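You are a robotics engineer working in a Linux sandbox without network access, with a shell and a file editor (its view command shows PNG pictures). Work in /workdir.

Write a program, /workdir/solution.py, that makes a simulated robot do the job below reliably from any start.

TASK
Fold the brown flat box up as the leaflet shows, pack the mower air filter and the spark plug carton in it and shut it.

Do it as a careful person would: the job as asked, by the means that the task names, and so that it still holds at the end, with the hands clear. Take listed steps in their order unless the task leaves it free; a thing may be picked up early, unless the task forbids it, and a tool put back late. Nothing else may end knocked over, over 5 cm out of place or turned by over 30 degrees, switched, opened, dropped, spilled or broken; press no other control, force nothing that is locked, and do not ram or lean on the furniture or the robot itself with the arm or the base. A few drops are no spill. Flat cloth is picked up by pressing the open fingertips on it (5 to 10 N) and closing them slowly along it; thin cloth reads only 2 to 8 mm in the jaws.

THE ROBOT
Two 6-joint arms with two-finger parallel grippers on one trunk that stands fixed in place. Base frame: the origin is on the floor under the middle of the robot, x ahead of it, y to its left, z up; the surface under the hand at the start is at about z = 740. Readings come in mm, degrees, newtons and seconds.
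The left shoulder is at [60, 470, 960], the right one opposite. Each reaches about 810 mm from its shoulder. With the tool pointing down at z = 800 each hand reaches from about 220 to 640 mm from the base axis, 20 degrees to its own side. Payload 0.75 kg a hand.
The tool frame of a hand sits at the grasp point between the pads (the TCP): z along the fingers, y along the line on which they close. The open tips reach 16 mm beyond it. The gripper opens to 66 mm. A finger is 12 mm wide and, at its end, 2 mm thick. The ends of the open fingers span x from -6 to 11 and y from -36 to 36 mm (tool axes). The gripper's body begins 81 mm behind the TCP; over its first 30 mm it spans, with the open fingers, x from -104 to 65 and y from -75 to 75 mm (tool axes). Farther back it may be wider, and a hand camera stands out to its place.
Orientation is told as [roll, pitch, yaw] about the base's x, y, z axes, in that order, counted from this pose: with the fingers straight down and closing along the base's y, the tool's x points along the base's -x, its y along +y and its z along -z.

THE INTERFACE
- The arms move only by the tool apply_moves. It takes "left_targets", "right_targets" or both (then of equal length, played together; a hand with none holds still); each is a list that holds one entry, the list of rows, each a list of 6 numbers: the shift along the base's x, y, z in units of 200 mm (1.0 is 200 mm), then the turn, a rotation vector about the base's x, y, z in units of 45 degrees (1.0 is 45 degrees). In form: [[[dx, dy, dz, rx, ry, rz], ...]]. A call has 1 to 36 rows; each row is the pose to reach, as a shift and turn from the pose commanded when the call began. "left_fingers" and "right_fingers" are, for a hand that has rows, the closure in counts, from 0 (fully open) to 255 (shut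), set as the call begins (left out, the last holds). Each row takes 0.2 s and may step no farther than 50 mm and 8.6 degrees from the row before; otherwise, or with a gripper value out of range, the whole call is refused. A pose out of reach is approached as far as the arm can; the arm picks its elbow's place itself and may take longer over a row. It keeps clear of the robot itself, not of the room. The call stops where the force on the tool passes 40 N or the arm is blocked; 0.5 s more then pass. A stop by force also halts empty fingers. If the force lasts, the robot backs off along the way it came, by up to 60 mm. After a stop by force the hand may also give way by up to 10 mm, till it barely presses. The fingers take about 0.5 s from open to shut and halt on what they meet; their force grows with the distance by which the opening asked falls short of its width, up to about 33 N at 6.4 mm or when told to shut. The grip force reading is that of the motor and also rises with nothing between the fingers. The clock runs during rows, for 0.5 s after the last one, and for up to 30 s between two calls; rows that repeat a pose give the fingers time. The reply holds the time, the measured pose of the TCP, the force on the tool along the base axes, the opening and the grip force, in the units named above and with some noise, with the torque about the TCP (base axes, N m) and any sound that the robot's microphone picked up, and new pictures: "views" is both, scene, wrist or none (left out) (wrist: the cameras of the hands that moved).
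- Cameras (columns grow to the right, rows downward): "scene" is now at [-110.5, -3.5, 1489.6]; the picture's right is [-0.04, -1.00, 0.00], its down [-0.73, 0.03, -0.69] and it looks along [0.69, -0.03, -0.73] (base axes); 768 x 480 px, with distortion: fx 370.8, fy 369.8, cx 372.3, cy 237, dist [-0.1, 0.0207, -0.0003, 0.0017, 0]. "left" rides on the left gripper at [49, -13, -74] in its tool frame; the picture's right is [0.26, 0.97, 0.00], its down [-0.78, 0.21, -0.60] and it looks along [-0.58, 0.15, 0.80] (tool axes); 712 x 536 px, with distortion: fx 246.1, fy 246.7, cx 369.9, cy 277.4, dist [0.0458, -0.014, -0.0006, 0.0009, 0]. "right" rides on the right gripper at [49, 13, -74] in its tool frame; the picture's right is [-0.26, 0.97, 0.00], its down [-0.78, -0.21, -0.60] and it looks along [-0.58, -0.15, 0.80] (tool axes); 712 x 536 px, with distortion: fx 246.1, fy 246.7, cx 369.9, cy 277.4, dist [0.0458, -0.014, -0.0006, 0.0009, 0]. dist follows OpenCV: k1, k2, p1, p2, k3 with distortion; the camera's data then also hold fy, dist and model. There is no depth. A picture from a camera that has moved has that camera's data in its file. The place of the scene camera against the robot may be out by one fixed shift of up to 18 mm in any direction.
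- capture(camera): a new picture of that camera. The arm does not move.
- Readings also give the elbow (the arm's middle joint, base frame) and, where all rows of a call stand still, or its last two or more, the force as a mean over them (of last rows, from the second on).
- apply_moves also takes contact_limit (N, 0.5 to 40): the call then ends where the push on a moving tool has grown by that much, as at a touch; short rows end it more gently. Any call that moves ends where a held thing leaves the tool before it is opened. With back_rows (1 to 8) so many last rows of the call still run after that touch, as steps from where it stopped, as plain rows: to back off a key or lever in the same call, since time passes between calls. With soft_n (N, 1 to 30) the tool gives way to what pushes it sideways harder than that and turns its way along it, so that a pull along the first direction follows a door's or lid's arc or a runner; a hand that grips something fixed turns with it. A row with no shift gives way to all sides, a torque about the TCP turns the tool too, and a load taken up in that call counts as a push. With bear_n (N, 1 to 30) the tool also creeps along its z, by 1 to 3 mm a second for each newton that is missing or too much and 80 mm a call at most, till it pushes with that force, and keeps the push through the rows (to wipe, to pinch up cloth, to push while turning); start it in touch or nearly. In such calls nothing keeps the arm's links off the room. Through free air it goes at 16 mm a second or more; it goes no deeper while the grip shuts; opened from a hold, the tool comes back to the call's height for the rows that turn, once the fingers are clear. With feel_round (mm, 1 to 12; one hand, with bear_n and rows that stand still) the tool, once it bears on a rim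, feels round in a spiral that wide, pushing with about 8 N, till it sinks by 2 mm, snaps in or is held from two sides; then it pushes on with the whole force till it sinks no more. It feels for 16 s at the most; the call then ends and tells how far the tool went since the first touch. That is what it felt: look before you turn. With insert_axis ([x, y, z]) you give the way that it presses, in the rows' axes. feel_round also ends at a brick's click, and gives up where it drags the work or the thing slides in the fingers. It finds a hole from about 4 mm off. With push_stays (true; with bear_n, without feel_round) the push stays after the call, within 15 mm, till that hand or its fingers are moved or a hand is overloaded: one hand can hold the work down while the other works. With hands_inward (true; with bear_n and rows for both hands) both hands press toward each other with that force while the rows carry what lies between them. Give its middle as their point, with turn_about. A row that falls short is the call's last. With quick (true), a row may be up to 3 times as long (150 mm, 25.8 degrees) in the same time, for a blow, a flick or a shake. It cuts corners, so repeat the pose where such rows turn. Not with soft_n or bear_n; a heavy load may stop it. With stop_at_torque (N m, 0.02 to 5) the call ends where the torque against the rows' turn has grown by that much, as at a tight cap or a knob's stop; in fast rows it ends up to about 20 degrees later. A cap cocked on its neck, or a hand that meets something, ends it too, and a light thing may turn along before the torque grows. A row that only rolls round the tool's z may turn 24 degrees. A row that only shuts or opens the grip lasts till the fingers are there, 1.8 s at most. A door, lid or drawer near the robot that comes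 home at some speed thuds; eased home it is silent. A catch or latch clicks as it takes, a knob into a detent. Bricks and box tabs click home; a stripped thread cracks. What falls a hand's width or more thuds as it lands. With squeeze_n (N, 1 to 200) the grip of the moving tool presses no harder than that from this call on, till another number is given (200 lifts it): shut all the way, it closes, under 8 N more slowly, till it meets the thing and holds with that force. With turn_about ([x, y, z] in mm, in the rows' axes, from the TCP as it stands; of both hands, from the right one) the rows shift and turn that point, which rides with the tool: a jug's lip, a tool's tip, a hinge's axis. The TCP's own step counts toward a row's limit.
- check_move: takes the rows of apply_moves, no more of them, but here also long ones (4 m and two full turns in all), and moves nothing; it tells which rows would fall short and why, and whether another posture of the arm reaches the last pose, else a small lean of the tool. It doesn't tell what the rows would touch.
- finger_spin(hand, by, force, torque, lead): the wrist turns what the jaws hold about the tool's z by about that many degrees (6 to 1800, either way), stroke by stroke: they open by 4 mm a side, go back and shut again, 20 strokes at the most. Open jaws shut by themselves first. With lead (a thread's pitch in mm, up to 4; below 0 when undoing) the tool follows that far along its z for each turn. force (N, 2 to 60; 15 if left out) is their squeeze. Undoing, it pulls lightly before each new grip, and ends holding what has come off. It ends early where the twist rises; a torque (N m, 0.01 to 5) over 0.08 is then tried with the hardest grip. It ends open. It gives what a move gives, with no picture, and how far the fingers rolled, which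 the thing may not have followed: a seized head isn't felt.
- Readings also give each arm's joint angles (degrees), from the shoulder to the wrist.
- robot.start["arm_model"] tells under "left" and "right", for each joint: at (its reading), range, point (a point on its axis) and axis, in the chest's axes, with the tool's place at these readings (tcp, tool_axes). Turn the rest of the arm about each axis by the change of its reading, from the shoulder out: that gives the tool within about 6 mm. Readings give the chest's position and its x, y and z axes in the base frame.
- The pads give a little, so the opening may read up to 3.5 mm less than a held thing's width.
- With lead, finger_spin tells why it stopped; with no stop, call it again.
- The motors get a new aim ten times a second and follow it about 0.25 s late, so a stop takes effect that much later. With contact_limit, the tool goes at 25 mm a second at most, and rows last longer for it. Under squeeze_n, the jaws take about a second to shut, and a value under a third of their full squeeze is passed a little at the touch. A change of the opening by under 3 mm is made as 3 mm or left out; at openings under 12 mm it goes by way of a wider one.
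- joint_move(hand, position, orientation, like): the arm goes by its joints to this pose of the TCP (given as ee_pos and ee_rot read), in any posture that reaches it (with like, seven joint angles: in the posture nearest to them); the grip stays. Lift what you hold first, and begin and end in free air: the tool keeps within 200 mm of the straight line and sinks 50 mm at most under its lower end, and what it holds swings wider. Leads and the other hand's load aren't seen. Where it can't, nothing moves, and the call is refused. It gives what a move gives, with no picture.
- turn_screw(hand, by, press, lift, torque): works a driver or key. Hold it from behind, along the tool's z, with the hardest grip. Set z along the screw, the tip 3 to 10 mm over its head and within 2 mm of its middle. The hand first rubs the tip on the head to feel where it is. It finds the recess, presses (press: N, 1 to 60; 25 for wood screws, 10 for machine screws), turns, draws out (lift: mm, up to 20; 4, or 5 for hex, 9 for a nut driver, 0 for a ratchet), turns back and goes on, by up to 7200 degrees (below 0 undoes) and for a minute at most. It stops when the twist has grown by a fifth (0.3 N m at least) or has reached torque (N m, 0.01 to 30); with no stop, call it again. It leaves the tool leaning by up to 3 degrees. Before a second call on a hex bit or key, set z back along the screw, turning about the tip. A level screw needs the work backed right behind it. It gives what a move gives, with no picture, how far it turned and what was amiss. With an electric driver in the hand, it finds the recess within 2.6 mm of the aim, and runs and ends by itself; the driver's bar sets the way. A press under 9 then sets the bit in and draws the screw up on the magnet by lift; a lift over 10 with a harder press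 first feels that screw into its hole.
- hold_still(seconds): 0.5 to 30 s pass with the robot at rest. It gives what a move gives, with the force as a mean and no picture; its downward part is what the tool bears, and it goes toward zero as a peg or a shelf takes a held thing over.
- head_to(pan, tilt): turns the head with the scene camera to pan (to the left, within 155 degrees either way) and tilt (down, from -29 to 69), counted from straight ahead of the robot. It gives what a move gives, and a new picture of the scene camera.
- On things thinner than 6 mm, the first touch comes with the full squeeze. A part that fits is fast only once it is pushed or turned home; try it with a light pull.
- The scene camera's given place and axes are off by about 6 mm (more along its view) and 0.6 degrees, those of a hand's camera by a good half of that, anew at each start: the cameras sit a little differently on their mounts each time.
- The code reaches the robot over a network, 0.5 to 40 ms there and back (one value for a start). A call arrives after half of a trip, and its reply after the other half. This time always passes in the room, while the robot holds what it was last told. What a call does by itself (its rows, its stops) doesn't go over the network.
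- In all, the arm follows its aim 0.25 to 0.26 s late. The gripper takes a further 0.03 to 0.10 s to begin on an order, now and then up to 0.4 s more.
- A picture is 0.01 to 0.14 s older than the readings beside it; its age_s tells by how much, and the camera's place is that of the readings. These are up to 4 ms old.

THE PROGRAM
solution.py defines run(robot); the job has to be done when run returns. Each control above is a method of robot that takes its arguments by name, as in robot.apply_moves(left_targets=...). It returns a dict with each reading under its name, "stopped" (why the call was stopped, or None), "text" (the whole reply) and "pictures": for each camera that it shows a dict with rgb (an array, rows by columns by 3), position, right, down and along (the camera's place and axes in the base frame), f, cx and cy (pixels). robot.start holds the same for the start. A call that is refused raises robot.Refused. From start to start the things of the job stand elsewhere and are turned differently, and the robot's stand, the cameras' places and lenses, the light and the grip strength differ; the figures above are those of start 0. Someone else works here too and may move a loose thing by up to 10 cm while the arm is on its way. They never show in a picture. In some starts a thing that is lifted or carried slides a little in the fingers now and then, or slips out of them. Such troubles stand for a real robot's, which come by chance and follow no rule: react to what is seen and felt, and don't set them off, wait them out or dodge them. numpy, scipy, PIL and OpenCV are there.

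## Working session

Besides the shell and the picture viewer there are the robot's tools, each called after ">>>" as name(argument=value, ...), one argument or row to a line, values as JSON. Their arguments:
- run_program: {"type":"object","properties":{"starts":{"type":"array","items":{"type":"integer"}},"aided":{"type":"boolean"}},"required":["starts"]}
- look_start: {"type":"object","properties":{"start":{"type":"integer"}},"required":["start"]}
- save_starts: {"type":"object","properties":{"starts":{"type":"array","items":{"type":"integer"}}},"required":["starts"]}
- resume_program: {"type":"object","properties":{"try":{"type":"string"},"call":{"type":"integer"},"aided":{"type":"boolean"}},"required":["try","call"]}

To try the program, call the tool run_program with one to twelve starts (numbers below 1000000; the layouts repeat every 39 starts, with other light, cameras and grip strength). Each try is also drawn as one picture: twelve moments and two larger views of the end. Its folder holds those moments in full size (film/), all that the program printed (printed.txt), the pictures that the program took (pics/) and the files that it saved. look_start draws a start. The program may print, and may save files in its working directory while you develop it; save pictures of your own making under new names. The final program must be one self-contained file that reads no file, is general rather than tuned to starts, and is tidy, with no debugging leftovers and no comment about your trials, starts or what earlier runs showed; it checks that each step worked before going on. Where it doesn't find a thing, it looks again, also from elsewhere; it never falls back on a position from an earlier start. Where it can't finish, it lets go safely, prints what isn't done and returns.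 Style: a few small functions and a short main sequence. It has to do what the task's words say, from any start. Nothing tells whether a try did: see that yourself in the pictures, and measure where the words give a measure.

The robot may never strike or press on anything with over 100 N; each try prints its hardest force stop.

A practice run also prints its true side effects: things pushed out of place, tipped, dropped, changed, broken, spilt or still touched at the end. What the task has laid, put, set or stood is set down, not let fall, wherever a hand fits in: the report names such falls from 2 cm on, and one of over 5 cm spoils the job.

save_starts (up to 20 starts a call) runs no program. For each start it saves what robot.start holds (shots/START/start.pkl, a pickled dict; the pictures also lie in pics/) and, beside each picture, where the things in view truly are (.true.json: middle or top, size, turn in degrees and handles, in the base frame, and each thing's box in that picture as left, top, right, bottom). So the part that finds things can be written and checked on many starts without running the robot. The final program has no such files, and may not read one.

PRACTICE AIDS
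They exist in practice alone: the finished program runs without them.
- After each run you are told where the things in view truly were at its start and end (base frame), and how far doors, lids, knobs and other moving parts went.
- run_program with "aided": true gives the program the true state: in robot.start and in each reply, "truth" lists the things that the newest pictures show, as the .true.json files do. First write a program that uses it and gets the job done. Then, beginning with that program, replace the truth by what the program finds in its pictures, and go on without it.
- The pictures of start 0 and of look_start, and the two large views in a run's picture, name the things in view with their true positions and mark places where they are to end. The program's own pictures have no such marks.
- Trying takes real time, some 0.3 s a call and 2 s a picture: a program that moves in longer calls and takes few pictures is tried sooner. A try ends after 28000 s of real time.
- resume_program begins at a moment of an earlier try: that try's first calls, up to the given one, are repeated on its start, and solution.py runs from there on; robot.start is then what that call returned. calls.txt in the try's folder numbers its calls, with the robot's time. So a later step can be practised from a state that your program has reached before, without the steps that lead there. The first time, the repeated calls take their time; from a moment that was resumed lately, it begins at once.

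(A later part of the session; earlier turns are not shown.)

```bash
cd /workdir; cat src/f_fold.py src/g_front.py src/i_main.py
```

```text
# ---------------------------------------------------------------- sliding the box and creasing its panels

def leaning(hand, lean):
    """The tool's turn in the box's frame with the jaws across the box and the hand leaning toward its own arm."""
    return tool_frame([0, -SIDE[hand] * sind(lean), -cosd(lean)], SIDE[hand] * X)


def hold_down(rig, hand, point, lean, force):
    """Presses the shut fingers on a point of the box that lies flat on the table."""
    tool = rig.belief.box() @ placed(leaning(hand, lean), PAD, [*point, CARD])
    rig.bear(hand, tool, PAD, force, 0)
    rig.move(hand, tool, **bearing(force))


def slide_box(rig, x, y):
    """Slides the box to a place, square to the robot, under the left hand's open fingertips. It turns only while
    it slides, so a short way is made longer by a zigzag."""
    target = on_table(x, y, 0)
    for attempt in itertools.count():
        box = rig.belief.box()
        distance, angle = gap(box, target)
        if distance < 9 + 2 * attempt and angle < 3 + attempt:
            return
        if attempt == 5:
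            raise Trouble('the box does not slide')
        grip = placed(leaning('left', 15), PAD, [np.clip(296 - apply(box, Y * 112)[0], 0, 50), 112, CARD])
        legs = 2 * max(1, int(np.ceil((4 * angle - distance) / 50)))
        zigzag = -Y * 28 * (distance < 4 * angle)
        rig.bear('left', box @ grip, PAD, 14, 66)
        rig.move('left', *[shifted(between(box, target, leg / legs), zigzag * (leg % 2)) @ grip
                           for leg in range(1, legs + 1)], speed=12, press=14)
        rig.belief.expect('box', [x, y, 0], [3, 3, 3])
        rig.lift_off('left', 15)
        rig.move('left', raised(rig.left.goal(), OVERVIEW))
        watch(rig, 'left')


def jaw_span(width, inset, lean, angle):
    """The opening at which leaning jaws, whose inner tip stands `inset` inside a crease, hold its panel at an angle."""
    reach = np.linspace(0, width, 50)
    x, z = inset + reach * cosd(angle) + CARD / 2 * sind(angle), reach * sind(angle) - CARD / 2 * (1 + cosd(angle))
    touched = z * cosd(lean) - x * sind(lean) > -2
    return (x * cosd(lean) + z * sind(lean))[touched].max(initial=0)


def pinch(rig, name, along, width, wanted, place):
    """Raises a panel with the left hand: the inner fingertip holds the card down inside the crease, the outer finger
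    bears on the panel's edge, and the hand leans over and shuts. The card springs back to 0.6 of the angle that it
    was held at, so it is folded beyond `wanted`. As the hand opens, it draws the box back toward its `place`."""
    arm, angle = rig.left, rig.belief[name]
    flat = angle < 5
    inset = min(60 - width, 12) if flat else min(0.92 * width, 57 - width * cosd(angle))
    lean, top = (-2.8, 18) if flat else (-1.0, np.interp(inset, [18, 34], [49, 35]))
    force, squeeze = (24, 16) if flat else (21, 13)
    crease, flip = rig.belief.box() @ crease_frame(name, along), np.sign(crease_frame(name)[:2, 0].sum())
    drift = np.clip(place[:3, 3] - rig.belief.box()[:3, 3], -25, 25)

    def standing(lean, opening):
        arm.contact = tip(opening, -flip)
        return crease @ placed(tool_frame([sind(lean), 0, -cosd(lean)], flip * X), arm.contact, [-inset - 2, 0, CARD / 2])

    span = jaw_span(width, inset, lean, angle)
    rig.bear('left', standing(lean, min(span + 9, 66)), arm.contact, force, min(span + 9, 66))
    rig.move('left', standing(lean, span), fingers=span - 6, squeeze_n=squeeze, speed=3, **bearing(force))
    last = max(jaw_span(width, inset, top, wanted / 0.6) - 2, 0)
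    for _ in range(9):
        before, upright = arm.opening, lean < top
        lean, opening = min(lean + (21 if flat else 12.5), top), max(arm.opening - 10, last)
        rig.move('left', standing(lean, (arm.opening + opening) / 2), fingers=opening,
                 squeeze_n=squeeze if upright else 20, speed=8, **bearing(force))
        if lean == top and (arm.opening < last + 4 or arm.opening > before - 2 or angle < 18):
            break
    rig.wait(12 if arm.opening < 0.5 * width else 3)
    rig.move('left', standing(lean, arm.opening), **bearing(7))
    for share in (0.33, 0.67, 1.0)[0 if arm.opening < 35 else 2 if flat else 1:]:
        opening = arm.opening + (66 - arm.opening) * share
        rig.move('left', shifted(standing(top + (15 - top) * share, opening), drift * share), fingers=opening,
                 speed=10, **bearing(7))
    rig.belief.expect('box', rig.belief['box'] + drift - crease[:3, 0] * 10, [3, 3, 1])
    rig.lift_off('left', 20)
    upright = shifted(standing(0, 66), drift)
    rig.move('left', raised(upright), raised(shifted(upright, crease[:3, 0] * (inset - 60)), OVERVIEW))


def crease_up(rig, name, along, width, wanted):
    """Pinches a panel up, again and again, until it rests at about `wanted` degrees."""
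    place = rig.belief.box()
    for attempt in itertools.count():
        if rig.belief[name] >= wanted - 4:
            return
        if attempt == 8:
            raise Trouble(f'the {name} does not stay up')
        if gap(rig.belief.box(), place)[0] > 35 or gap(rig.belief.box(), place)[1] > 10:
            slide_box(rig, *place[:2, 3])
        pinch(rig, name, along, width, wanted, place)
        watch(rig, 'left', {name: np.arange(0, 120, 2.5)})


def face_grip(rig, name, point, pointing, flip):
    """The tool's pose for a grip on both faces of a panel; point and pointing are given in the flat box."""
    return rig.belief.panel(name) @ placed(tool_frame(pointing, flip * Z), PAD, [*point, CARD / 2])


def take_wall(rig, hand, tool):
    """Grips a standing panel by its faces; says whether there is card between the fingers."""
    rig.swing(hand, raised(tool), shifted(tool, -tool[:3, 2] * 30), fingers=26)
    rig.move(hand, tool, settle=1.5)
    rig.move(hand, tool, fingers=0, squeeze_n=25, free=False)
    return 0.5 < rig.arms[hand].opening < 6


def leave_wall(rig, hand):
    arm = rig.arms[hand]
    rig.move(hand, arm.goal(), fingers=24, free=False)
    away = shifted(arm.goal(), -arm.goal()[:3, 2] * 45)
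    rig.move(hand, away, raised(away))


def fold_ear(rig, name, over=160):
    """Takes an ear from above and swings it far into the tray, so that it springs back to a right angle."""
    s, end, start = (1 if name[-1] == '+' else -1), (1 if name.startswith('back') else -1), rig.belief[name]
    crease = rig.belief.panel('side' + name[-1]) @ crease_frame(name)

    def arc(tool, first, last):
        angles = np.linspace(first, last, int(abs(last - first) / 10) + 2)
        return [about(crease[:3, 3], -crease[:3, 1], angle - start) @ tool for angle in angles]

    grips = [face_grip(rig, name, (s * 121, end * 110), -s * X, flip) for flip in (1, -1)]
    tool = min(grips, key=lambda tool: abs(inverse('left', arc(tool, start, over / 2)[-1])[5]))
    if take_wall(rig, 'left', tool):
        rig.move('left', *arc(tool, start, over), speed=10, free=False)
        rig.wait(15)
        rig.move('left', *arc(tool, over, 0.56 * over), speed=10, free=False)
        rig.belief.expect(name, 0.56 * over, 4)
    leave_wall(rig, 'left')
    watch(rig, 'left', {name: np.arange(-9, 115, 3.5)})


def fold_sides(rig):
    for name, x in (('side+', 345), ('side-', rig.left.nearest_x(200) + 118)):
        slide_box(rig, x, 200)
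        crease_up(rig, name, 0, 49.2, 90)


def fold_ears(rig):
    slide_box(rig, rig.left.nearest_x(200) + 93, 200)
    for side, x in (('+', -50), ('-', 70)):
        hold_down(rig, 'right', (x, -168), 35, 10)
        for name in ('front ear' + side, 'back ear' + side) * 3:
            if rig.belief[name] < 72:
                fold_ear(rig, name)
        rig.lift_off('right')
    rig.park('right')
    if min(rig.belief[name] for name in CREASES if 'ear' in name) < 72:
        raise Trouble('an ear does not stay in')


def crease_lid(rig):
    """Raises the wings to a right angle and the flap less far, so that it will wedge behind the front wall."""
    slide_box(rig, 330, 85)
    crease_up(rig, 'wing+', 221, 41.3, 89)
    slide_box(rig, rig.left.nearest_x(290) + 114, 70)
    crease_up(rig, 'wing-', 221, 41.3, 89)
    crease_up(rig, 'flap', 0, 40.8, 63)


# ---------------------------------------------------------------- rolling the front wall over the ears

def from_front(rig, point, local=PAD, lean=45.0):
    """The right tool's pose, leaning out over the front wall, with one of its points at a point of the box's frame."""
    return rig.belief.box() @ placed(tool_frame([0, sind(lean), -cosd(lean)], Y), local, point)


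def on_inner_wall(front, upper, inset):
    """A point on the inner wall's outer face, `inset` from its edge, at these angles of the front wall and of the
    two creases above it together."""
    rim = np.clip(upper - 13, upper / 2, 93)
    return on_card('inner', -184.7 + inset, front=front, rim=rim, inner=upper - rim)


def raise_front(rig):
    """The right hand's lower finger wedges under the inner wall's edge and lifts the front wall with it."""
    def at(point):
        return from_front(rig, point, PAD - Y * 33)

    rig.bear('right', at([0, -196, 1.5]), tip(66, -1), 3, 66)
    rig.move('right', at([0, -180, 1.5]), speed=4, press=3)
    rig.move('right', *[at(on_inner_wall(angle, 8 + angle / 6, min(5 + angle / 4, 15))) for angle in range(10, 90, 10)],
             speed=8, free=False)
    rig.wait(5)
    rig.move('right', at([0, -190, 75]), speed=15, free=False)
    rig.belief.expect('rim', 6, 2)
    watch(rig, 'right', {'front': np.arange(0, 70, 2.5)})


def push_over(rig):
    """The upper finger pushes the front wall upright and the inner wall over the ears; the hand turns upright and
    shuts over the roll."""
    def at(point, lean=45, opening=66):
        rig.right.contact = tip(opening, 1)
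        return from_front(rig, point, PAD + Y * opening / 2, lean)

    rig.move('right', at([0, -185, 100]), at([0, -175, 62]), at(on_inner_wall(45, 0, 10)))
    rig.move('right', *[at(on_inner_wall(angle, angle / 4, 8)) for angle in (60, 70, 80, 88)], speed=8, free=False)
    for upper, lean, press in ((40, 40, 4), (60, 32, 8), (80, 22, 11), (100, 10, 12)):
        rig.move('right', at(on_inner_wall(88, upper, 4 + upper / 10), lean), speed=8, press=press)
    for upper, lean, press in ((110, 8, 12), (125, 6, 12), (140, 0, 9), (160, 0, 4)):
        point = on_inner_wall(90, upper, 14)
        opening = point[1] + 83.5
        rig.move('right', at(point, lean, opening), fingers=opening, squeeze_n=200, speed=6, press=press)
        if upper == 125:
            rig.lift_off('left')
            rig.move('left', raised(rig.left.goal()))
            rig.park('left')


def seat_inner_wall(rig):
    """Squeezes the roll, rocks it until the tabs have slid along the bottom, and presses them into their slots."""
    arm, box = rig.right, rig.belief.box()
    arm.contact, middle = PAD, [0, -78, 25]
    rig.move('right', from_front(rig, middle, lean=0), fingers=0, squeeze_n=30, speed=6, press=3)
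    for lean in (8, -3) * 4:
        if arm.opening < 9.5:
            break
        rig.move('right', from_front(rig, middle, lean=lean), speed=6, press=5)
    rig.move('right', from_front(rig, middle, lean=0), speed=6, press=5)
    rig.move('right', arm.goal(), **bearing(25))
    rig.wait(2)
    rig.move('right', arm.goal(), free=False)
    arm.restart()
    rig.move('right', arm.goal(), fingers=50, free=False)
    rig.move('right', shifted(arm.goal(), Z * 50), speed=12, free=False)
    rig.move('right', raised(from_front(rig, middle, lean=15), OVERVIEW))
    for name, angle in (('front', 89), ('rim', 82)):
        rig.belief.expect(name, angle, 1.5)
    watch(rig, 'right', {'inner': np.arange(20, 105, 6.5)})


def roll_front(rig):
    slide_box(rig, 310, 95)
    hold_down(rig, 'left', (0, 35), 45, 20)
    for _ in range(3):
        if rig.belief['front'] < 25:
            raise_front(rig)
    if rig.belief['front'] < 25:
        raise Trouble('the front wall does not come up')
    rig.clicks = 0
    push_over(rig)
    for _ in range(3):
        seat_inner_wall(rig)
        if rig.clicks >= 2:
            return rig.park('right')
        astride = from_front(rig, [0, -88, 25], PAD - Y * 33, 0)
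        rig.move('right', raised(astride), astride, fingers=66, speed=14, free=False)
    raise Trouble("the inner wall's tabs do not click home")


# ---------------------------------------------------------------- the job

STEPS = (survey, clear_space, fold_sides, fold_ears, roll_front, crease_lid, raise_lid, pack, shut_lid)


def let_go(rig):
    """Sets down what is carried, opens both hands and takes them clear."""
    for hand, arm in rig.arms.items():
        try:
            arm.restart()
            if arm.carrying:
                rig.move(hand, shifted(arm.goal(), Z * (TABLE + 9 - apply(arm.goal(), PAD)[2])), speed=8, contact_limit=8)
            rig.move(hand, arm.goal(), fingers=50, free=False)
            rig.move(hand, raised(arm.goal(), OVERVIEW), speed=14, free=False)
            rig.park(hand)
        except (Trouble, rig.robot.Refused) as trouble:
            print(f'The {hand} hand may not be clear: {trouble}.')


def run(robot):
    rig = Rig(robot)
    for count, step in enumerate(STEPS):
        try:
            step(rig)
        except (Trouble, robot.Refused) as trouble:
            print(f'Stopped: {trouble}. Not done:', ', '.join(left.__name__.replace('_', ' ') for left in STEPS[count:]))
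            return let_go(rig)
    print('The box is folded, packed and shut.')
```

```bash
cd /workdir; cat runs/055_start19/log.txt | cut -c1-220
```

```text
STATE before survey  call 0 clock 0.0 real 0
  l [337. 368. 242.] [337. 434. 242.] e [ 1.  1. -2.] P 0 F [ 6. -3.  1.] w 65.9 t 2 B[455, 212, 741]11 F[493, -66, 750]143 C[347, -91, 751]-104
  r [ 334. -432.  240.] [ 334. -366.  240.] e [-2.  1. -4.] P 0 F [6. 2. 1.] w 65.9 t 6 
  l [-64.  63. 114.] [-45. 126. 111.] e [-1.  1. -1.] P 0 F [1. 0. 3.] w 65.9 t 11 
  l [-83. 109.  98.] [-32. 113. 139.] e [ 1. -1.  1.] P 0 F [ 4. -5. -3.] w 65.9 t 16 
  l [-14.  93. 132.] [-52. 138. 103.] e [ 1. -0.  0.] P 0 F [-5.  1.  2.] w 65.9 t 23 
  l [-78.  91. 112.] [-37. 142. 113.] e [-1.  2. -1.] P 0 F [ 3. -2. -4.] w 65.9 t 27 
  l [-65.  61. 109.] [ -9.  93. 125.] e [ 1. -1.  2.] P 0 F [-4.  5.  0.] w 65.9 t 30 
  l [-79. 175. 242.] [-66. 240. 242.] e [-0.  0. -2.] P 0 F [ 6. -3.  1.] w 65.9 t 34 
CAL left True [-1.2 -0.4  0.4  3.3  1.7 -2.1] [ 1.2 -3.5 -2.4 -0.1 -0.3  0. ] [448.4 211.5  11.6] B[455, 212, 741]11
  r [ -75. -192.  117.] [-105. -134.  122.] e [-1.  1.  6.] P 0 F [-10.  -9.   0.] w 65.9 t 39 
  r [ -80. -136.  138.] [-128. -132.   93.] e [ 1. -1. -3.] P 0 F [ 6.  8. -3.] w 65.9 t 44 
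  r [ -75. -169.  105.] [ -44. -118.  134.] e [ 2. -0.  2.] P 0 F [-12.  -9.   0.] w 65.9 t 50 
  r [ -75. -159.  112.] [-124. -114.  112.] e [-1. -2. -2.] P 0 F [ 6.  8. -2.] w 65.9 t 55 
  r [ -71. -212.  125.] [-130. -187.  109.] e [1. 1. 2.] P 0 F [-10. -12.  -1.] w 65.9 t 58 
  r [-245. -609.  244.] [-231. -545.  244.] e [-1. -1. -0.] P 0 F [ 6. -0.  3.] w 65.9 t 64 
CAL right True [ 0.7  0.2 -0.1 -1.8  0.9 -0.9] [-0.2  0.2 -5.   0.3 -0.1 -0. ] [449.8 212.7  11.9] B[455, 212, 741]11
STATE before clear_space  call 29 clock 63.5 real 46
ITEM [0] scene air filter (array([485.9, -64.5]), 143) | TRUE ([493.0, -66.0, 750.0], 143.0)
ITEM [1] scene spark plug carton (array([343. , -93.8]), 76) | TRUE ([347.0, -91.0, 751.0], -104.0)
STATE before carry air filter call 31 clock 63.5 real 47
  r [ -21. -277.   50.] e [ 0.  2. -0.] P 0 F [3. 1. 3.] w 0.0 t 69 F[442, -67, 750]143
  r [ -23. -278.   27.] e [-1.  1.  1.] P 0 F [3. 2. 2.] w 0.0 t 70 
  r [ -23. -277.   21.] e [-1.  2.  1.] P 0 F [-2.  0.  6.] w 0.0 t 71 F[442, -66, 751]143t2
  r [ -22. -277.   21.] e [-0.  2.  1.] P 7 F [ 3.  2. 12.] w 0.0 t 72 F[443, -66, 752]143t4
  r [ -93. -385.   21.] e [0. 2. 1.] P 7 F [7. 5. 4.] w 0.0 t 76 F[395, -181, 750]136
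  r [ -94. -389.  108.] e [-0. -2. -2.] P 0 F [-0. -1. -4.] w 0.0 t 79 F[395, -182, 750]136
  r [ -80. -419.  109.] [-107. -359.  109.] e [ 0. -0.  0.] P 0 F [ 2.  2. -1.] w 65.7 t 80 
  r [ -78. -419.  118.] [-105. -359.  118.] e [ 2. -1.  8.] P 0 F [ 4.  2. -3.] w 65.7 t 81 
  r [-242. -609.  251.] [-229. -545.  251.] e [ 1. -0.  7.] P 0 F [ 5.  0. -1.] w 65.7 t 84 
ITEM [2] scene air filter (array([ 390.2, -181.1]), 137) | TRUE ([395.0, -182.0, 750.0], 136.0)
ITEM [3] scene spark plug carton (array([342.8, -95. ]), 76) | TRUE ([347.0, -91.0, 751.0], -104.0)
STATE before carry air filter call 42 clock 84.2 real 61
  r [-169. -393.   96.] [-115. -356.   95.] e [-1. -4. -0.] P 0 F [-6. -2.  1.] w 65.7 t 88 
ITEM [4] right air filter (array([ 390.8, -182.1]), 136) | TRUE ([395.0, -182.0, 750.0], 136.0)
  r [-168. -391.   34.] [-114. -354.   34.] e [-1. -1.  0.] P 0 F [1. 0. 3.] w 65.7 t 90 
  r [-167. -391.    7.] [-113. -354.    7.] e [ 1. -0.  1.] P 0 F [ 1.  1. -2.] w 65.7 t 95 
  r [-162. -387.    7.] [-118. -357.    7.] e [ 0. -0.  1.] P 0 F [ 5.  2. -2.] w 53.9 t 96 
  r [-161. -386.   41.] [-119. -357.   41.] e [1. 0. 1.] P 0 F [ 0.  1. -5.] w 51.4 t 99 F[395, -181, 784]136
  r [ -91. -485.   41.] [ -41. -496.   41.] e [1. 1. 1.] P 0 F [ 7.  0. -4.] w 51.4 t 102 F[490, -283, 784]90
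  r [ -94. -485.    7.] [ -43. -496.    7.] e [-1.  1.  1.] P 0 F [-2.  0.  6.] w 51.4 t 104 F[487, -285, 750]90
  r [ -93. -485.    7.] [ -43. -496.    7.] e [-1.  1.  1.] P 2 F [-0. -1.  6.] w 51.4 t 105 F[488, -284, 750]90
  r [-101. -485.    5.] [ -36. -498.    5.] e [-1.  0. -1.] P 0 F [-2.  0.  2.] w 65.9 t 106 
  r [ -98. -486.  112.] [ -34. -500.  112.] e [ 1. -1.  2.] P 0 F [-1.  0. -4.] w 65.9 t 108 
  r [-244. -609.  247.] [-230. -544.  247.] e [ 0. -0.  3.] P 0 F [6. 0. 2.] w 65.9 t 113 
ITEM [5] scene air filter (array([ 482.6, -281.5]), 90) | TRUE ([488.0, -284.0, 750.0], 90.0)
ITEM [6] scene spark plug carton (array([343. , -93.9]), 76) | TRUE ([347.0, -91.0, 751.0], -104.0)
ITEM [7] scene air filter (array([ 482.5, -281.5]), -90) | TRUE ([488.0, -284.0, 750.0], 90.0)
STATE before carry spark plug carton call 61 clock 113.3 real 82
  r [-150. -290.   93.] [-191. -270.   93.] e [-2.  1. -3.] P 0 F [-8. -7.  0.] w 45.4 t 118 
ITEM [8] right spark plug carton (array([342.4, -92.6]), 76) | TRUE ([347.0, -91.0, 751.0], -104.0)
  r [-149. -289.   33.] [-190. -269.   33.] e [-0.  1. -1.] P 0 F [2. 2. 1.] w 45.4 t 122 
  r [-149. -290.    5.] [-190. -270.    5.] e [-1. -0. -1.] P 0 F [-2. -1.  2.] w 45.4 t 124 
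  r [-155. -287.    5.] [-185. -273.    4.] e [-1. -0. -2.] P 0 F [-1.  0.  1.] w 33.5 t 124 
  r [-160. -284.   39.] [-179. -275.   39.] e [-0.  0. -1.] P 0 F [ 0.  1. -3.] w 21.4 t 128 C[347, -91, 786]-104
  r [-254. -452.   40.] [-233. -457.   40.] e [-0.  0.  1.] P 0 F [ 6.  2. -3.] w 21.4 t 135 C[309, -285, 787]89
  r [-257. -453.    4.] [-236. -457.    4.] e [-3. -0. -2.] P 0 F [-1.  0.  6.] w 21.4 t 137 C[306, -286, 751]90
  r [-257. -453.    4.] [-236. -457.    4.] e [-3. -0. -2.] P 2 F [-3.  0.  9.] w 21.4 t 138 
  r [-265. -451.    3.] [-228. -459.    2.] e [-3. -1. -3.] P 0 F [-0.  0.  3.] w 38.4 t 139 
  r [-261. -451.  111.] [-224. -459.  111.] e [ 1. -1.  1.] P 0 F [-0.  1. -4.] w 38.4 t 141 
  r [-241. -596.  246.] [-233. -559.  246.] e [-0. -1.  2.] P 0 F [ 1.  0. -5.] w 38.4 t 146 
ITEM [9] scene spark plug carton (array([ 303.6, -283.3]), 88) | TRUE ([306.0, -286.0, 751.0], 90.0)
STATE before fold_sides  call 76 clock 146.0 real 105
STATE before slide_box 345 200 call 76 clock 146.0 real 105
  l [-33. 110.  35.] [ 32. 111.  35.] e [-0. -1.  2.] P 0 F [ 2. -1.  2.] w 65.9 t 151 
  l [-33. 111.   9.] [ 32. 110.   9.] e [-0. -1.  0.] P 0 F [ 1. -1.  2.] w 65.9 t 153 
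  l [-32. 111.   5.] [ 34. 111.   5.] e [ 1. -1.  2.] P 0 F [-0.  1.  7.] w 65.9 t 154 B[456, 212, 741]11
  l [-32. 111.   5.] [ 34. 111.   5.] e [ 1. -1.  2.] P 14 F [ 3. -0. 19.] w 65.9 t 155 
  l [-108.  125.    4.] [-44. 113.   5.] e [6. 0. 2.] P 14 F [ 9. -2.  9.] w 65.5 t 158 B[399, 211, 742]13
  l [-34. 113.  16.] [ 32. 113.  16.] e [-1.  1. -2.] P 0 F [ 2. -1. -6.] w 65.9 t 160 B[397, 211, 742]13
  l [-32. 113. 174.] [ 34. 112. 175.] e [ 2. -0.  4.] P 0 F [ 1. -1. -5.] w 65.9 t 162 
LOOK [10, 11] BAD 49/134 42/159 [348.1 204.6   2.7]  | TRUE B[397, 211, 742]13  cpu 0.3
LOOK [10, 11] ok 167/3 217/31 [392.  211.3  13. ]  | TRUE B[397, 211, 742]13  cpu 0.2
  l [-34. 111.  34.] [ 32. 112.  34.] e [-1. -1.  1.] P 0 F [ 1. -1.  3.] w 65.9 t 166 
  l [-33. 112.   9.] [ 33. 112.   8.] e [-0.  0. -1.] P 0 F [ 1. -0.  3.] w 65.9 t 168 
  l [-33. 112.   5.] [ 32. 112.   5.] e [-0.  0.  2.] P 0 F [-3.  2. 10.] w 65.7 t 169 
  l [-32. 112.   4.] [ 33. 112.   5.] e [ 0. -0.  2.] P 14 F [-1.  0. 19.] w 65.7 t 170 
  l [-54. 113.   5.] [10. 98.  5.] e [ 1. -3.  2.] P 14 F [ 5. -6.  6.] w 65.9 t 172 B[377, 203, 742]9
  l [-33. 113.  18.] [ 33. 113.  18.] e [-0.  1.  0.] P 0 F [ 4. -1. -4.] w 65.9 t 174 B[375, 204, 742]9
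  l [-29. 113. 174.] [ 37. 113. 175.] e [ 4. -0.  5.] P 0 F [ 0. -0. -4.] w 65.9 t 176 
LOOK [12, 13] BAD 104/46 76/117 [360.5 203.1   7. ]  | TRUE B[375, 204, 742]9  cpu 0.3
LOOK [12, 13] ok 160/4 214/29 [371.3 203.8   9.4]  | TRUE B[375, 204, 742]9  cpu 0.3
  l [-34. 113.  34.] [ 32. 113.  34.] e [-1.  1.  1.] P 0 F [ 2. -0.  4.] w 65.9 t 180 
  l [-33. 112.   9.] [ 33. 113.   9.] e [-0.  1.  0.] P 0 F [1. 1. 3.] w 65.9 t 182 
  l [-34. 113.   5.] [ 32. 112.   5.] e [-1.  1.  2.] P 0 F [-3.  4. 12.] w 65.7 t 183 B[376, 203, 742]9
  l [-33. 113.   4.] [ 33. 112.   5.] e [-0.  0.  1.] P 14 F [-1.  2. 19.] w 65.7 t 184 
  l [-41. 112.   4.] [ 24. 101.   5.] e [-1. -5.  2.] P 14 F [ 4. -7.  8.] w 65.9 t 186 B[363, 196, 742]4
  l [-35. 112.  17.] [ 31. 111.  17.] e [-2. -1. -1.] P 0 F [ 4. -1. -4.] w 65.9 t 188 B[362, 198, 742]4
  l [-30. 112. 174.] [ 36. 111. 175.] e [ 5. -0.  5.] P 0 F [ 1. -1. -4.] w 65.9 t 190 
LOOK [14, 15] ok 145/4 202/27 [357.9 198.1   4.7]  | TRUE B[362, 198, 742]4  cpu 0.3
STATE before pinch side+ 0 49.2 90 call 103 clock 190.3 real 146
  l [83.  1. 35.] [148.   1.  33.] e [2. 1. 3.] P 0 F [ 2. -1.  3.] w 65.9 t 194 
  l [80. -0.  8.] [146.  -0.   4.] e [-1. -0. -1.] P 0 F [ 2. -4. -3.] w 65.9 t 199 
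  l [80. -0.  4.] [145.   0.   1.] e [-1.  0.  2.] P 0 F [-3.  2. 10.] w 65.5 t 200 
  l [80. -0.  4.] [146.  -0.   1.] e [-1. -0.  1.] P 24 F [ 1. -3. 26.] w 65.2 t 202 
  l [83.  0.  4.] [141.   0.   2.] e [1. 0. 1.] P 24 F [ 9. -6. 17.] w 58.0 t 203 B[364, 198, 741]5
  l [84.  2.  4.] [130.   2.  19.] e [ 1.  2. -0.] P 24 F [ 2. -3. 26.] w 48.4 t 205 B[359, 199, 741]5 side+=2.6
  l [84.  2.  5.] [130.   2.  21.] e [3. 2. 1.] P 7 F [ 2.  1. 11.] w 48.9 t 210 B[358, 199, 741]5
  l [77.  2.  5.] [141.   1.  21.] e [-3.  1.  1.] P 7 F [-6.  4.  9.] w 65.8 t 212 B[354, 199, 741]4
  l [89.  2. 21.] [153.   2.  37.] e [-1.  2. -3.] P 0 F [ 1. -0. -4.] w 65.9 t 213 B[354, 199, 742]4
  l [ 47.  -4. 177.] [113.  -3. 177.] e [ 5. -3.  7.] P 0 F [ 7. -6. -2.] w 65.9 t 216 
LOOK [16, 17] ok 183/2 151/26 [349.4 198.3   4.4] side+=3 | TRUE B[354, 199, 742]4  cpu 1.4
STATE before pinch side+ 0 49.2 90 call 120 clock 215.8 real 169
  l [77.  2. 37.] [143.   2.  34.] e [-3.  2.  4.] P 0 F [ 1. -0.  3.] w 65.9 t 220 
  l [81.  0.  8.] [147.   0.   5.] e [ 1.  0. -1.] P 0 F [ 4. -3.  0.] w 65.9 t 224 
  l [81.  0.  5.] [146.   0.   1.] e [-0.  0.  2.] P 0 F [0. 0. 8.] w 65.7 t 225 
  l [81. -0.  4.] [146.   0.   1.] e [-0.  0.  1.] P 24 F [-2.  1. 20.] w 65.8 t 227 
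  l [85.  0.  4.] [141.   0.   2.] e [2. 0. 1.] P 24 F [ 6. -3. 21.] w 56.6 t 228 B[355, 199, 741]4
  l [86.  1.  5.] [134.   1.  20.] e [5. 1. 1.] P 24 F [10. -6. 19.] w 50.0 t 230 B[352, 199, 741]4 side+=24.2
  l [86.  1.  4.] [130.   1.  19.] e [3. 1. 1.] P 7 F [ 2. -0. 11.] w 46.1 t 235 B[349, 200, 741]4 side+=8.7
  l [84. -1.  4.] [148.  -2.  21.] e [-5. -1.  1.] P 7 F [-7.  3.  6.] w 65.9 t 237 B[348, 198, 741]3
  l [89.  1. 24.] [153.   1.  40.] e [-1.  1.  0.] P 0 F [ 1. -1. -4.] w 65.9 t 238 B[348, 198, 742]3
  l [ 46.  -5. 177.] [112.  -4. 177.] e [ 5. -4.  7.] P 0 F [ 6. -5. -2.] w 65.9 t 241 
LOOK [18, 19] ok 154/1 150/27 [343.3 197.1   3.8] side+=9 | TRUE B[348, 198, 742]3  cpu 1.4
STATE before pinch side+ 0 49.2 90 call 136 clock 241.0 real 192
  l [81.  1. 37.] [147.   1.  36.] e [-2.  1.  4.] P 0 F [ 2. -1.  2.] w 65.9 t 245 
  l [84.  1.  9.] [150.   1.   8.] e [1. 1. 0.] P 0 F [-7.  5.  2.] w 65.9 t 247 
  l [84.  0.  4.] [150.  -0.   3.] e [1. 0. 1.] P 0 F [-6.  5.  5.] w 65.9 t 249 
  l [84. -0.  4.] [150.  -0.   3.] e [ 1. -0.  1.] P 21 F [ 0.  1. 16.] w 65.9 t 250 B[348, 198, 741]3
  l [85. -0.  4.] [140.  -0.   3.] e [ 1. -0.  1.] P 21 F [ 6. -6. 14.] w 54.9 t 252 B[349, 197, 741]4 side+=9.3
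  l [87.  1.  4.] [133.   1.  14.] e [3. 1. 1.] P 21 F [ 4. -2.  7.] w 46.5 t 253 B[343, 198, 742]4 side+=19.6
  l [87.  1.  5.] [128.   1.  24.] e [5. 1. 2.] P 21 F [ 0. -1. 24.] w 45.5 t 255 B[342, 199, 741]4 side+=32.4
  l [86.  0.  5.] [122.   1.  32.] e [5. 1. 2.] P 21 F [-2.  1. 24.] w 45.1 t 257 side+=44.9
  l [86. -0.  5.] [115.   0.  40.] e [5. 0. 3.] P 21 F [-2.  3. 24.] w 44.8 t 258 B[343, 199, 741]3 side+=57.5
  l [88. -0.  9.] [115.  -0.  40.] e [ 4. -0.  3.] P 7 F [-3.  2.  6.] w 41.4 t 263 B[344, 199, 741]3
  l [91. -3.  5.] [143.  -3.  31.] e [-1. -3.  1.] P 7 F [-7.  3. 10.] w 58.2 t 266 B[348, 198, 741]2 side+=30.2
  l [94. -2.  4.] [158.  -2.  21.] e [-3. -2.  1.] P 7 F [-8.  5. 11.] w 65.9 t 267 B[351, 197, 741]3
  l [93.  1. 21.] [157.   0.  38.] e [ 0.  0. -3.] P 0 F [-0.  0. -4.] w 65.9 t 269 B[351, 198, 742]3
  l [ 45.  -2. 177.] [111.  -1. 178.] e [ 3. -2.  7.] P 0 F [ 6. -6. -2.] w 65.9 t 271 
LOOK [20, 21] ok 146/3 141/30 [346.1 197.    3.4] side+=20 | TRUE B[351, 198, 742]3  !!side+=30 cpu 1.5
STATE before pinch side+ 0 49.2 90 call 154 clock 271.3 real 222
  l [79.  1. 36.] [145.   1.  35.] e [-2.  1.  3.] P 0 F [ 0. -1.  2.] w 65.9 t 275 
  l [81. -0. 10.] [147.  -0.   9.] e [ 1. -0.  1.] P 0 F [-6.  5.  1.] w 65.9 t 278 
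  l [82. -1.  4.] [148.  -1.   3.] e [ 1. -1.  1.] P 0 F [-5.  5.  4.] w 65.9 t 279 B[352, 198, 742]3
  l [82. -1.  4.] [148.  -1.   3.] e [ 2. -1.  1.] P 21 F [ 1. -2. 20.] w 65.9 t 281 B[352, 198, 741]3
  l [83. -1.  4.] [136.  -1.   3.] e [ 0. -1.  1.] P 21 F [ 5. -4. 15.] w 52.6 t 282 B[353, 198, 741]3
  l [84. -1.  4.] [127.  -1.  13.] e [ 1. -1.  0.] P 21 F [-1. -2. 25.] w 44.0 t 284 side+=53.3
  l [87. -2.  4.] [118.  -2.  19.] e [ 4. -1. -0.] P 21 F [-0. -2. 22.] w 34.2 t 285 side+=74.3
  l [90. -2.  4.] [109.  -2.  19.] e [ 7. -1. -2.] P 21 F [-4.  5. 28.] w 23.8 t 287 side+=96.0
  l [90. -2.  4.] [99. -2. 15.] e [ 8. -2. -3.] P 21 F [-1.  1. 25.] w 13.3 t 289 B[354, 198, 741]3 side+=120.8
STOP stopped in row 3 (left hand): the held thing left the tool; the commanded pose is now the measured one
STOP stopped in row 1 (left hand): the held thing left the tool; the commanded pose is now the measured one
STOP stopped in row 1 (left hand): the held thing left the tool; the commanded pose is now the measured one
STOP stopped in row 1 (left hand): the held thing left the tool; the commanded pose is now the measured one
  l [86. -0.  5.] [89. -0.  7.] e [0. 0. 0.] P 0 F [-2.  1.  6.] w 3.6 t 293 B[350, 199, 741]3 side+=132.4 front ear+=-1.3 back ear+=-1.2
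STOP stopped in row 3 (left hand): the held thing left the tool; the commanded pose is now the measured one
STOP stopped in row 1 (left hand): the held thing left the tool; the commanded pose is now the measured one
  l [82. -1.  5.] [84. -1.  8.] e [ 2. -1. -0.] P 7 F [ 6. -2.  2.] w 3.8 t 308 B[346, 197, 741]3
  l [82. -2.  5.] [101.  -2.  20.] e [-2. -2.  0.] P 7 F [-6.  1. 10.] w 24.4 t 310 side+=96.8
  l [82. -2.  5.] [129.  -2.  27.] e [-6. -2.  0.] P 7 F [-5. -2. 10.] w 51.9 t 312 B[345, 197, 741]3 side+=76.9
  l [84.  1.  5.] [148.   1.  20.] e [-8.  0.  0.] P 7 F [-8.  3.  9.] w 65.9 t 314 B[347, 199, 741]4
  l [86.  3. 23.] [150.   4.  38.] e [-4.  3. -2.] P 0 F [-0. -0. -4.] w 65.9 t 315 B[347, 199, 742]4
  l [ 44.  -2. 177.] [110.  -2. 177.] e [ 2. -2.  7.] P 0 F [ 7. -5. -1.] w 65.9 t 318 
LOOK [22, 23] ok 165/3 146/19 [342.4 198.3   4. ] side+=78 | TRUE B[347, 199, 742]4  cpu 1.5
STATE before pinch side+ 0 49.2 90 call 179 clock 317.7 real 272
  l [44.  1. 35.] [110.   1.  34.] e [-2.  1.  2.] P 0 F [ 1. -1.  3.] w 65.9 t 322 
  l [47. -1.  9.] [113.  -1.   8.] e [ 1. -1.  0.] P 0 F [-4.  3.  2.] w 65.9 t 324 
  l [47. -1.  5.] [113.  -1.   4.] e [ 1. -1.  2.] P 0 F [-5.  5.  2.] w 65.9 t 325 
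  l [48. -1.  4.] [113.  -1.   3.] e [ 1. -1.  1.] P 21 F [-1.  0. 13.] w 65.7 t 327 B[347, 199, 741]4
  l [49. -1.  4.] [100.  -1.   3.] e [ 0. -1.  1.] P 21 F [ 6. -5. 13.] w 51.7 t 328 B[348, 199, 741]4
  l [49. -2.  4.] [92. -2. 13.] e [ 1. -2.  0.] P 21 F [-3.  0. 27.] w 43.3 t 330 side+=101.8
  l [52. -2.  4.] [83. -2. 19.] e [ 3. -2. -0.] P 21 F [-5.  0. 23.] w 34.2 t 332 side+=121.5
  l [58. -1.  4.] [76. -1. 18.] e [ 9. -1. -2.] P 21 F [-7.  6. 28.] w 23.2 t 334 B[344, 199, 741]4 side+=126.8
  l [57. -1.  5.] [75. -1. 19.] e [10. -1.  1.] P 7 F [ 5. -2.  8.] w 23.1 t 347 B[343, 200, 741]4
  l [59. -3.  5.] [91. -3. 24.] e [ 7. -3.  2.] P 7 F [-4.  4.  3.] w 37.2 t 349 B[342, 199, 741]3 side+=99.1
  l [58. -3.  5.] [110.  -4.  26.] e [ 1. -3.  1.] P 7 F [-4.  3.  6.] w 56.0 t 350 B[340, 198, 741]3 side+=76.9
  l [60. -3.  4.] [124.  -4.  21.] e [-2. -2.  1.] P 7 F [-8.  4.  9.] w 65.9 t 352 B[342, 199, 741]4
  l [58. -0. 23.] [122.  -1.  40.] e [ 2. -1. -1.] P 0 F [ 0.  0. -5.] w 65.9 t 353 B[342, 199, 742]4
  l [ 41.  -1. 175.] [107.  -0. 175.] e [-0. -1.  5.] P 0 F [-0. -0. -4.] w 65.9 t 356 
LOOK [24, 25] ok 162/3 144/18 [337.5 197.9   3.9] side+=78 | TRUE B[342, 199, 742]4  cpu 1.6
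STATE before pinch side+ 0 49.2 90 call 197 clock 355.6 real 311
  l [46. -1. 36.] [112.  -1.  34.] e [ 0. -1.  3.] P 0 F [ 1. -0.  3.] w 65.9 t 360 
  l [46. -0.  9.] [112.  -0.   8.] e [-0. -0.  0.] P 0 F [-0. -0.  2.] w 65.9 t 361 
  l [45.  0.  4.] [111.   0.   2.] e [-0.  0.  0.] P 0 F [-2.  2.  8.] w 65.9 t 363 B[342, 199, 741]4
  l [45.  0.  3.] [111.   0.   2.] e [-1.  0.  0.] P 21 F [ 3. -3. 21.] w 65.9 t 364 
  l [46.  0.  4.] [97.  1.  3.] e [-3.  1.  1.] P 21 F [ 1. -3. 15.] w 51.2 t 365 B[343, 199, 741]4 side+=78.4
  l [47.  0.  4.] [90.  0. 13.] e [-1.  0.  1.] P 21 F [-5. -0. 28.] w 43.8 t 367 B[344, 199, 741]4 side+=109.2
  l [51.  1.  4.] [82.  1. 19.] e [ 2.  1. -0.] P 21 F [-6. -1. 24.] w 34.7 t 369 B[343, 199, 741]4 side+=122.0
  l [57.  1.  4.] [76.  1. 19.] e [ 8.  1. -2.] P 21 F [-5.  5. 26.] w 23.9 t 371 B[339, 199, 741]3 side+=127.0
  l [55.  2.  5.] [74.  2. 19.] e [9. 2. 1.] P 7 F [ 3. -2.  9.] w 24.1 t 384 B[337, 200, 741]3
  l [59.  0.  5.] [92.  1. 25.] e [6. 1. 2.] P 7 F [-3.  3.  5.] w 38.2 t 386 B[330, 200, 741]2 side+=90.2
  l [59.  1.  5.] [112.   0.  26.] e [-0.  1.  1.] P 7 F [-4.  3.  5.] w 57.0 t 388 B[330, 199, 741]2 side+=76.9
  l [64.  1.  4.] [128.   0.  22.] e [-2.  2.  1.] P 7 F [-8.  4.  9.] w 65.9 t 389 B[334, 199, 741]3
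  l [58.  2. 24.] [121.   2.  41.] e [1. 2. 0.] P 0 F [-2.  1. -5.] w 65.9 t 390 B[334, 199, 742]3
  l [ 41.  -1. 174.] [107.  -1. 173.] e [-0. -1.  4.] P 0 F [ 1. -0. -4.] w 65.9 t 393 
LOOK [26, 27] ok 172/2 144/18 [329.7 198.1   3.4] side+=77 | TRUE B[334, 199, 742]3  cpu 1.5
STATE before pinch side+ 0 49.2 90 call 214 clock 392.9 real 348
  l [46. -1. 36.] [112.  -0.  35.] e [-0. -0.  3.] P 0 F [1. 0. 4.] w 65.9 t 397 
  l [45.  0. 10.] [111.   0.   9.] e [-1.  0.  1.] P 0 F [1. 0. 3.] w 65.9 t 398 
  l [44.  1.  4.] [110.   1.   2.] e [-2.  1.  1.] P 0 F [-2.  2. 10.] w 65.9 t 400 B[334, 199, 741]3
  l [44.  1.  4.] [110.   0.   2.] e [-2.  1.  0.] P 21 F [ 0. -1. 20.] w 65.9 t 402 
  l [46.  1.  4.] [98.  1.  2.] e [-2.  1.  0.] P 21 F [ 2. -3. 17.] w 52.8 t 403 B[335, 199, 741]3
  l [46.  1.  4.] [90.  1. 13.] e [-2.  1.  0.] P 21 F [-4. -0. 25.] w 45.2 t 404 B[336, 199, 741]3 side+=108.1
  l [49.  1.  4.] [82.  0. 20.] e [ 1.  0. -0.] P 21 F [-7. -1. 24.] w 36.3 t 406 B[335, 199, 741]3 side+=121.3
  l [56.  1.  4.] [76.  1. 20.] e [ 7.  1. -1.] P 21 F [-6.  7. 27.] w 25.3 t 408 B[332, 199, 741]3 side+=126.0
  l [55.  1.  5.] [75.  1. 20.] e [8. 1. 1.] P 7 F [ 5. -1.  8.] w 25.2 t 413 B[331, 199, 741]3
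  l [61. -1.  5.] [94. -1. 25.] e [ 5. -0.  1.] P 7 F [-5.  5.  6.] w 38.2 t 414 B[324, 198, 741]2 side+=90.4
  l [62. -1.  5.] [114.  -1.  26.] e [-1. -0.  1.] P 7 F [-6.  2.  8.] w 57.1 t 416 side+=76.9
  l [68. -1.  4.] [131.  -2.  21.] e [-3.  0.  1.] P 7 F [-7.  4.  9.] w 65.9 t 417 B[331, 198, 741]2
  l [57.  1. 24.] [121.  -0.  41.] e [1. 0. 1.] P 0 F [ 1. -1. -4.] w 65.9 t 419 B[331, 198, 742]2
  l [ 44.  -4. 176.] [109.  -3. 177.] e [ 2. -3.  7.] P 0 F [ 0.  1. -4.] w 65.9 t 421 
LOOK [28, 29] ok 167/1 145/17 [326.  197.    2.9] side+=77 | TRUE B[331, 198, 742]2  cpu 1.4
STATE before pinch side+ 0 49.2 90 call 231 clock 421.4 real 373
  l [45.  2. 36.] [110.   2.  35.] e [-2.  2.  4.] P 0 F [ 1. -1.  2.] w 65.9 t 426 
  l [47. -1. 10.] [113.  -2.   8.] e [ 1. -1.  1.] P 0 F [ 1. -1.  0.] w 65.9 t 430 
  l [47. -0.  4.] [113.   0.   3.] e [ 1. -0.  1.] P 0 F [-0. -1.  2.] w 65.9 t 431 
  l [47. -0.  4.] [113.   0.   3.] e [ 1. -0.  1.] P 21 F [ 3. -2. 19.] w 65.7 t 433 B[331, 198, 741]2
  l [48.  0.  4.] [99.  0.  3.] e [-1.  0.  1.] P 21 F [ 1. -1. 14.] w 51.1 t 434 B[331, 198, 741]3
  l [49. -0.  4.] [91. -0. 13.] e [ 1. -0.  1.] P 21 F [-5. -0. 26.] w 43.0 t 436 side+=102.5
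  l [54. -0.  4.] [84. -0. 19.] e [ 5. -0.  0.] P 21 F [-3.  0. 16.] w 33.9 t 437 side+=116.4
  l [60.  0.  4.] [78.  0. 18.] e [11.  0. -2.] P 21 F [-6.  5. 28.] w 23.1 t 439 B[329, 198, 741]3 side+=126.1
  l [59.  1.  5.] [77.  1. 19.] e [12.  1.  0.] P 7 F [ 6. -3.  8.] w 23.0 t 453 B[328, 199, 741]2
  l [64. -2.  5.] [96. -2. 25.] e [ 8. -2.  2.] P 7 F [-3.  4.  5.] w 37.1 t 455 B[330, 197, 741]2 side+=99.0
  l [66. -1.  5.] [117.  -2.  26.] e [ 2. -1.  1.] P 7 F [-4. -1.  7.] w 55.9 t 456 B[331, 197, 741]2 side+=76.9
  l [70. -0.  4.] [133.  -1.  22.] e [-2. -0.  1.] P 7 F [-8.  4. 10.] w 65.9 t 458 B[334, 198, 741]2
  l [59.  1. 24.] [123.   1.  41.] e [3. 1. 0.] P 0 F [-1.  1. -5.] w 65.8 t 459 B[335, 198, 742]2
  l [ 42.  -2. 176.] [108.  -2. 176.] e [ 1. -2.  6.] P 0 F [ 1.  0. -4.] w 65.8 t 462 
LOOK [30, 31] ok 159/2 146/19 [330.2 197.3   2.7] side+=78 | TRUE B[335, 198, 742]2  cpu 1.4
Traceback (most recent call last):
  File "solution.py", line 1552, in run
    try: main(rig);note('DONE');print('done')
         ~~~~^^^^^
  File "solution.py", line 1557, in main
    steps(rig,survey)
    ~~~~~^^^^^^^^^^^^
  File "solution.py", line 1548, in steps
    for step in STEPS[STEPS.index(first):None if last is None else STEPS.index(last)+1]: step(rig)
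                                                                                         ~~~~^^^^^
  File "solution.py", line 1530, in g
    save_state(rig,name+' '+' '.join(str(getattr(x,'name',x)) for x in a if isinstance(x,(str,int,float,Item))));return f(rig,*a,**k)
                                                                                                                        ~^^^^^^^^^^^^
  File "solution.py", line 1196, in fold_sides
    crease_up(rig, name, 0, 49.2, 90)
    ~~~~~~~~~^^^^^^^^^^^^^^^^^^^^^^^^
  File "solution.py", line 1146, in crease_up
    raise Trouble(f'the {name} does not stay up')
<run_path>.Trouble: the side+ does not stay up

STATE before end call 251 clock 461.7 real 410
PEEK [32]  
```

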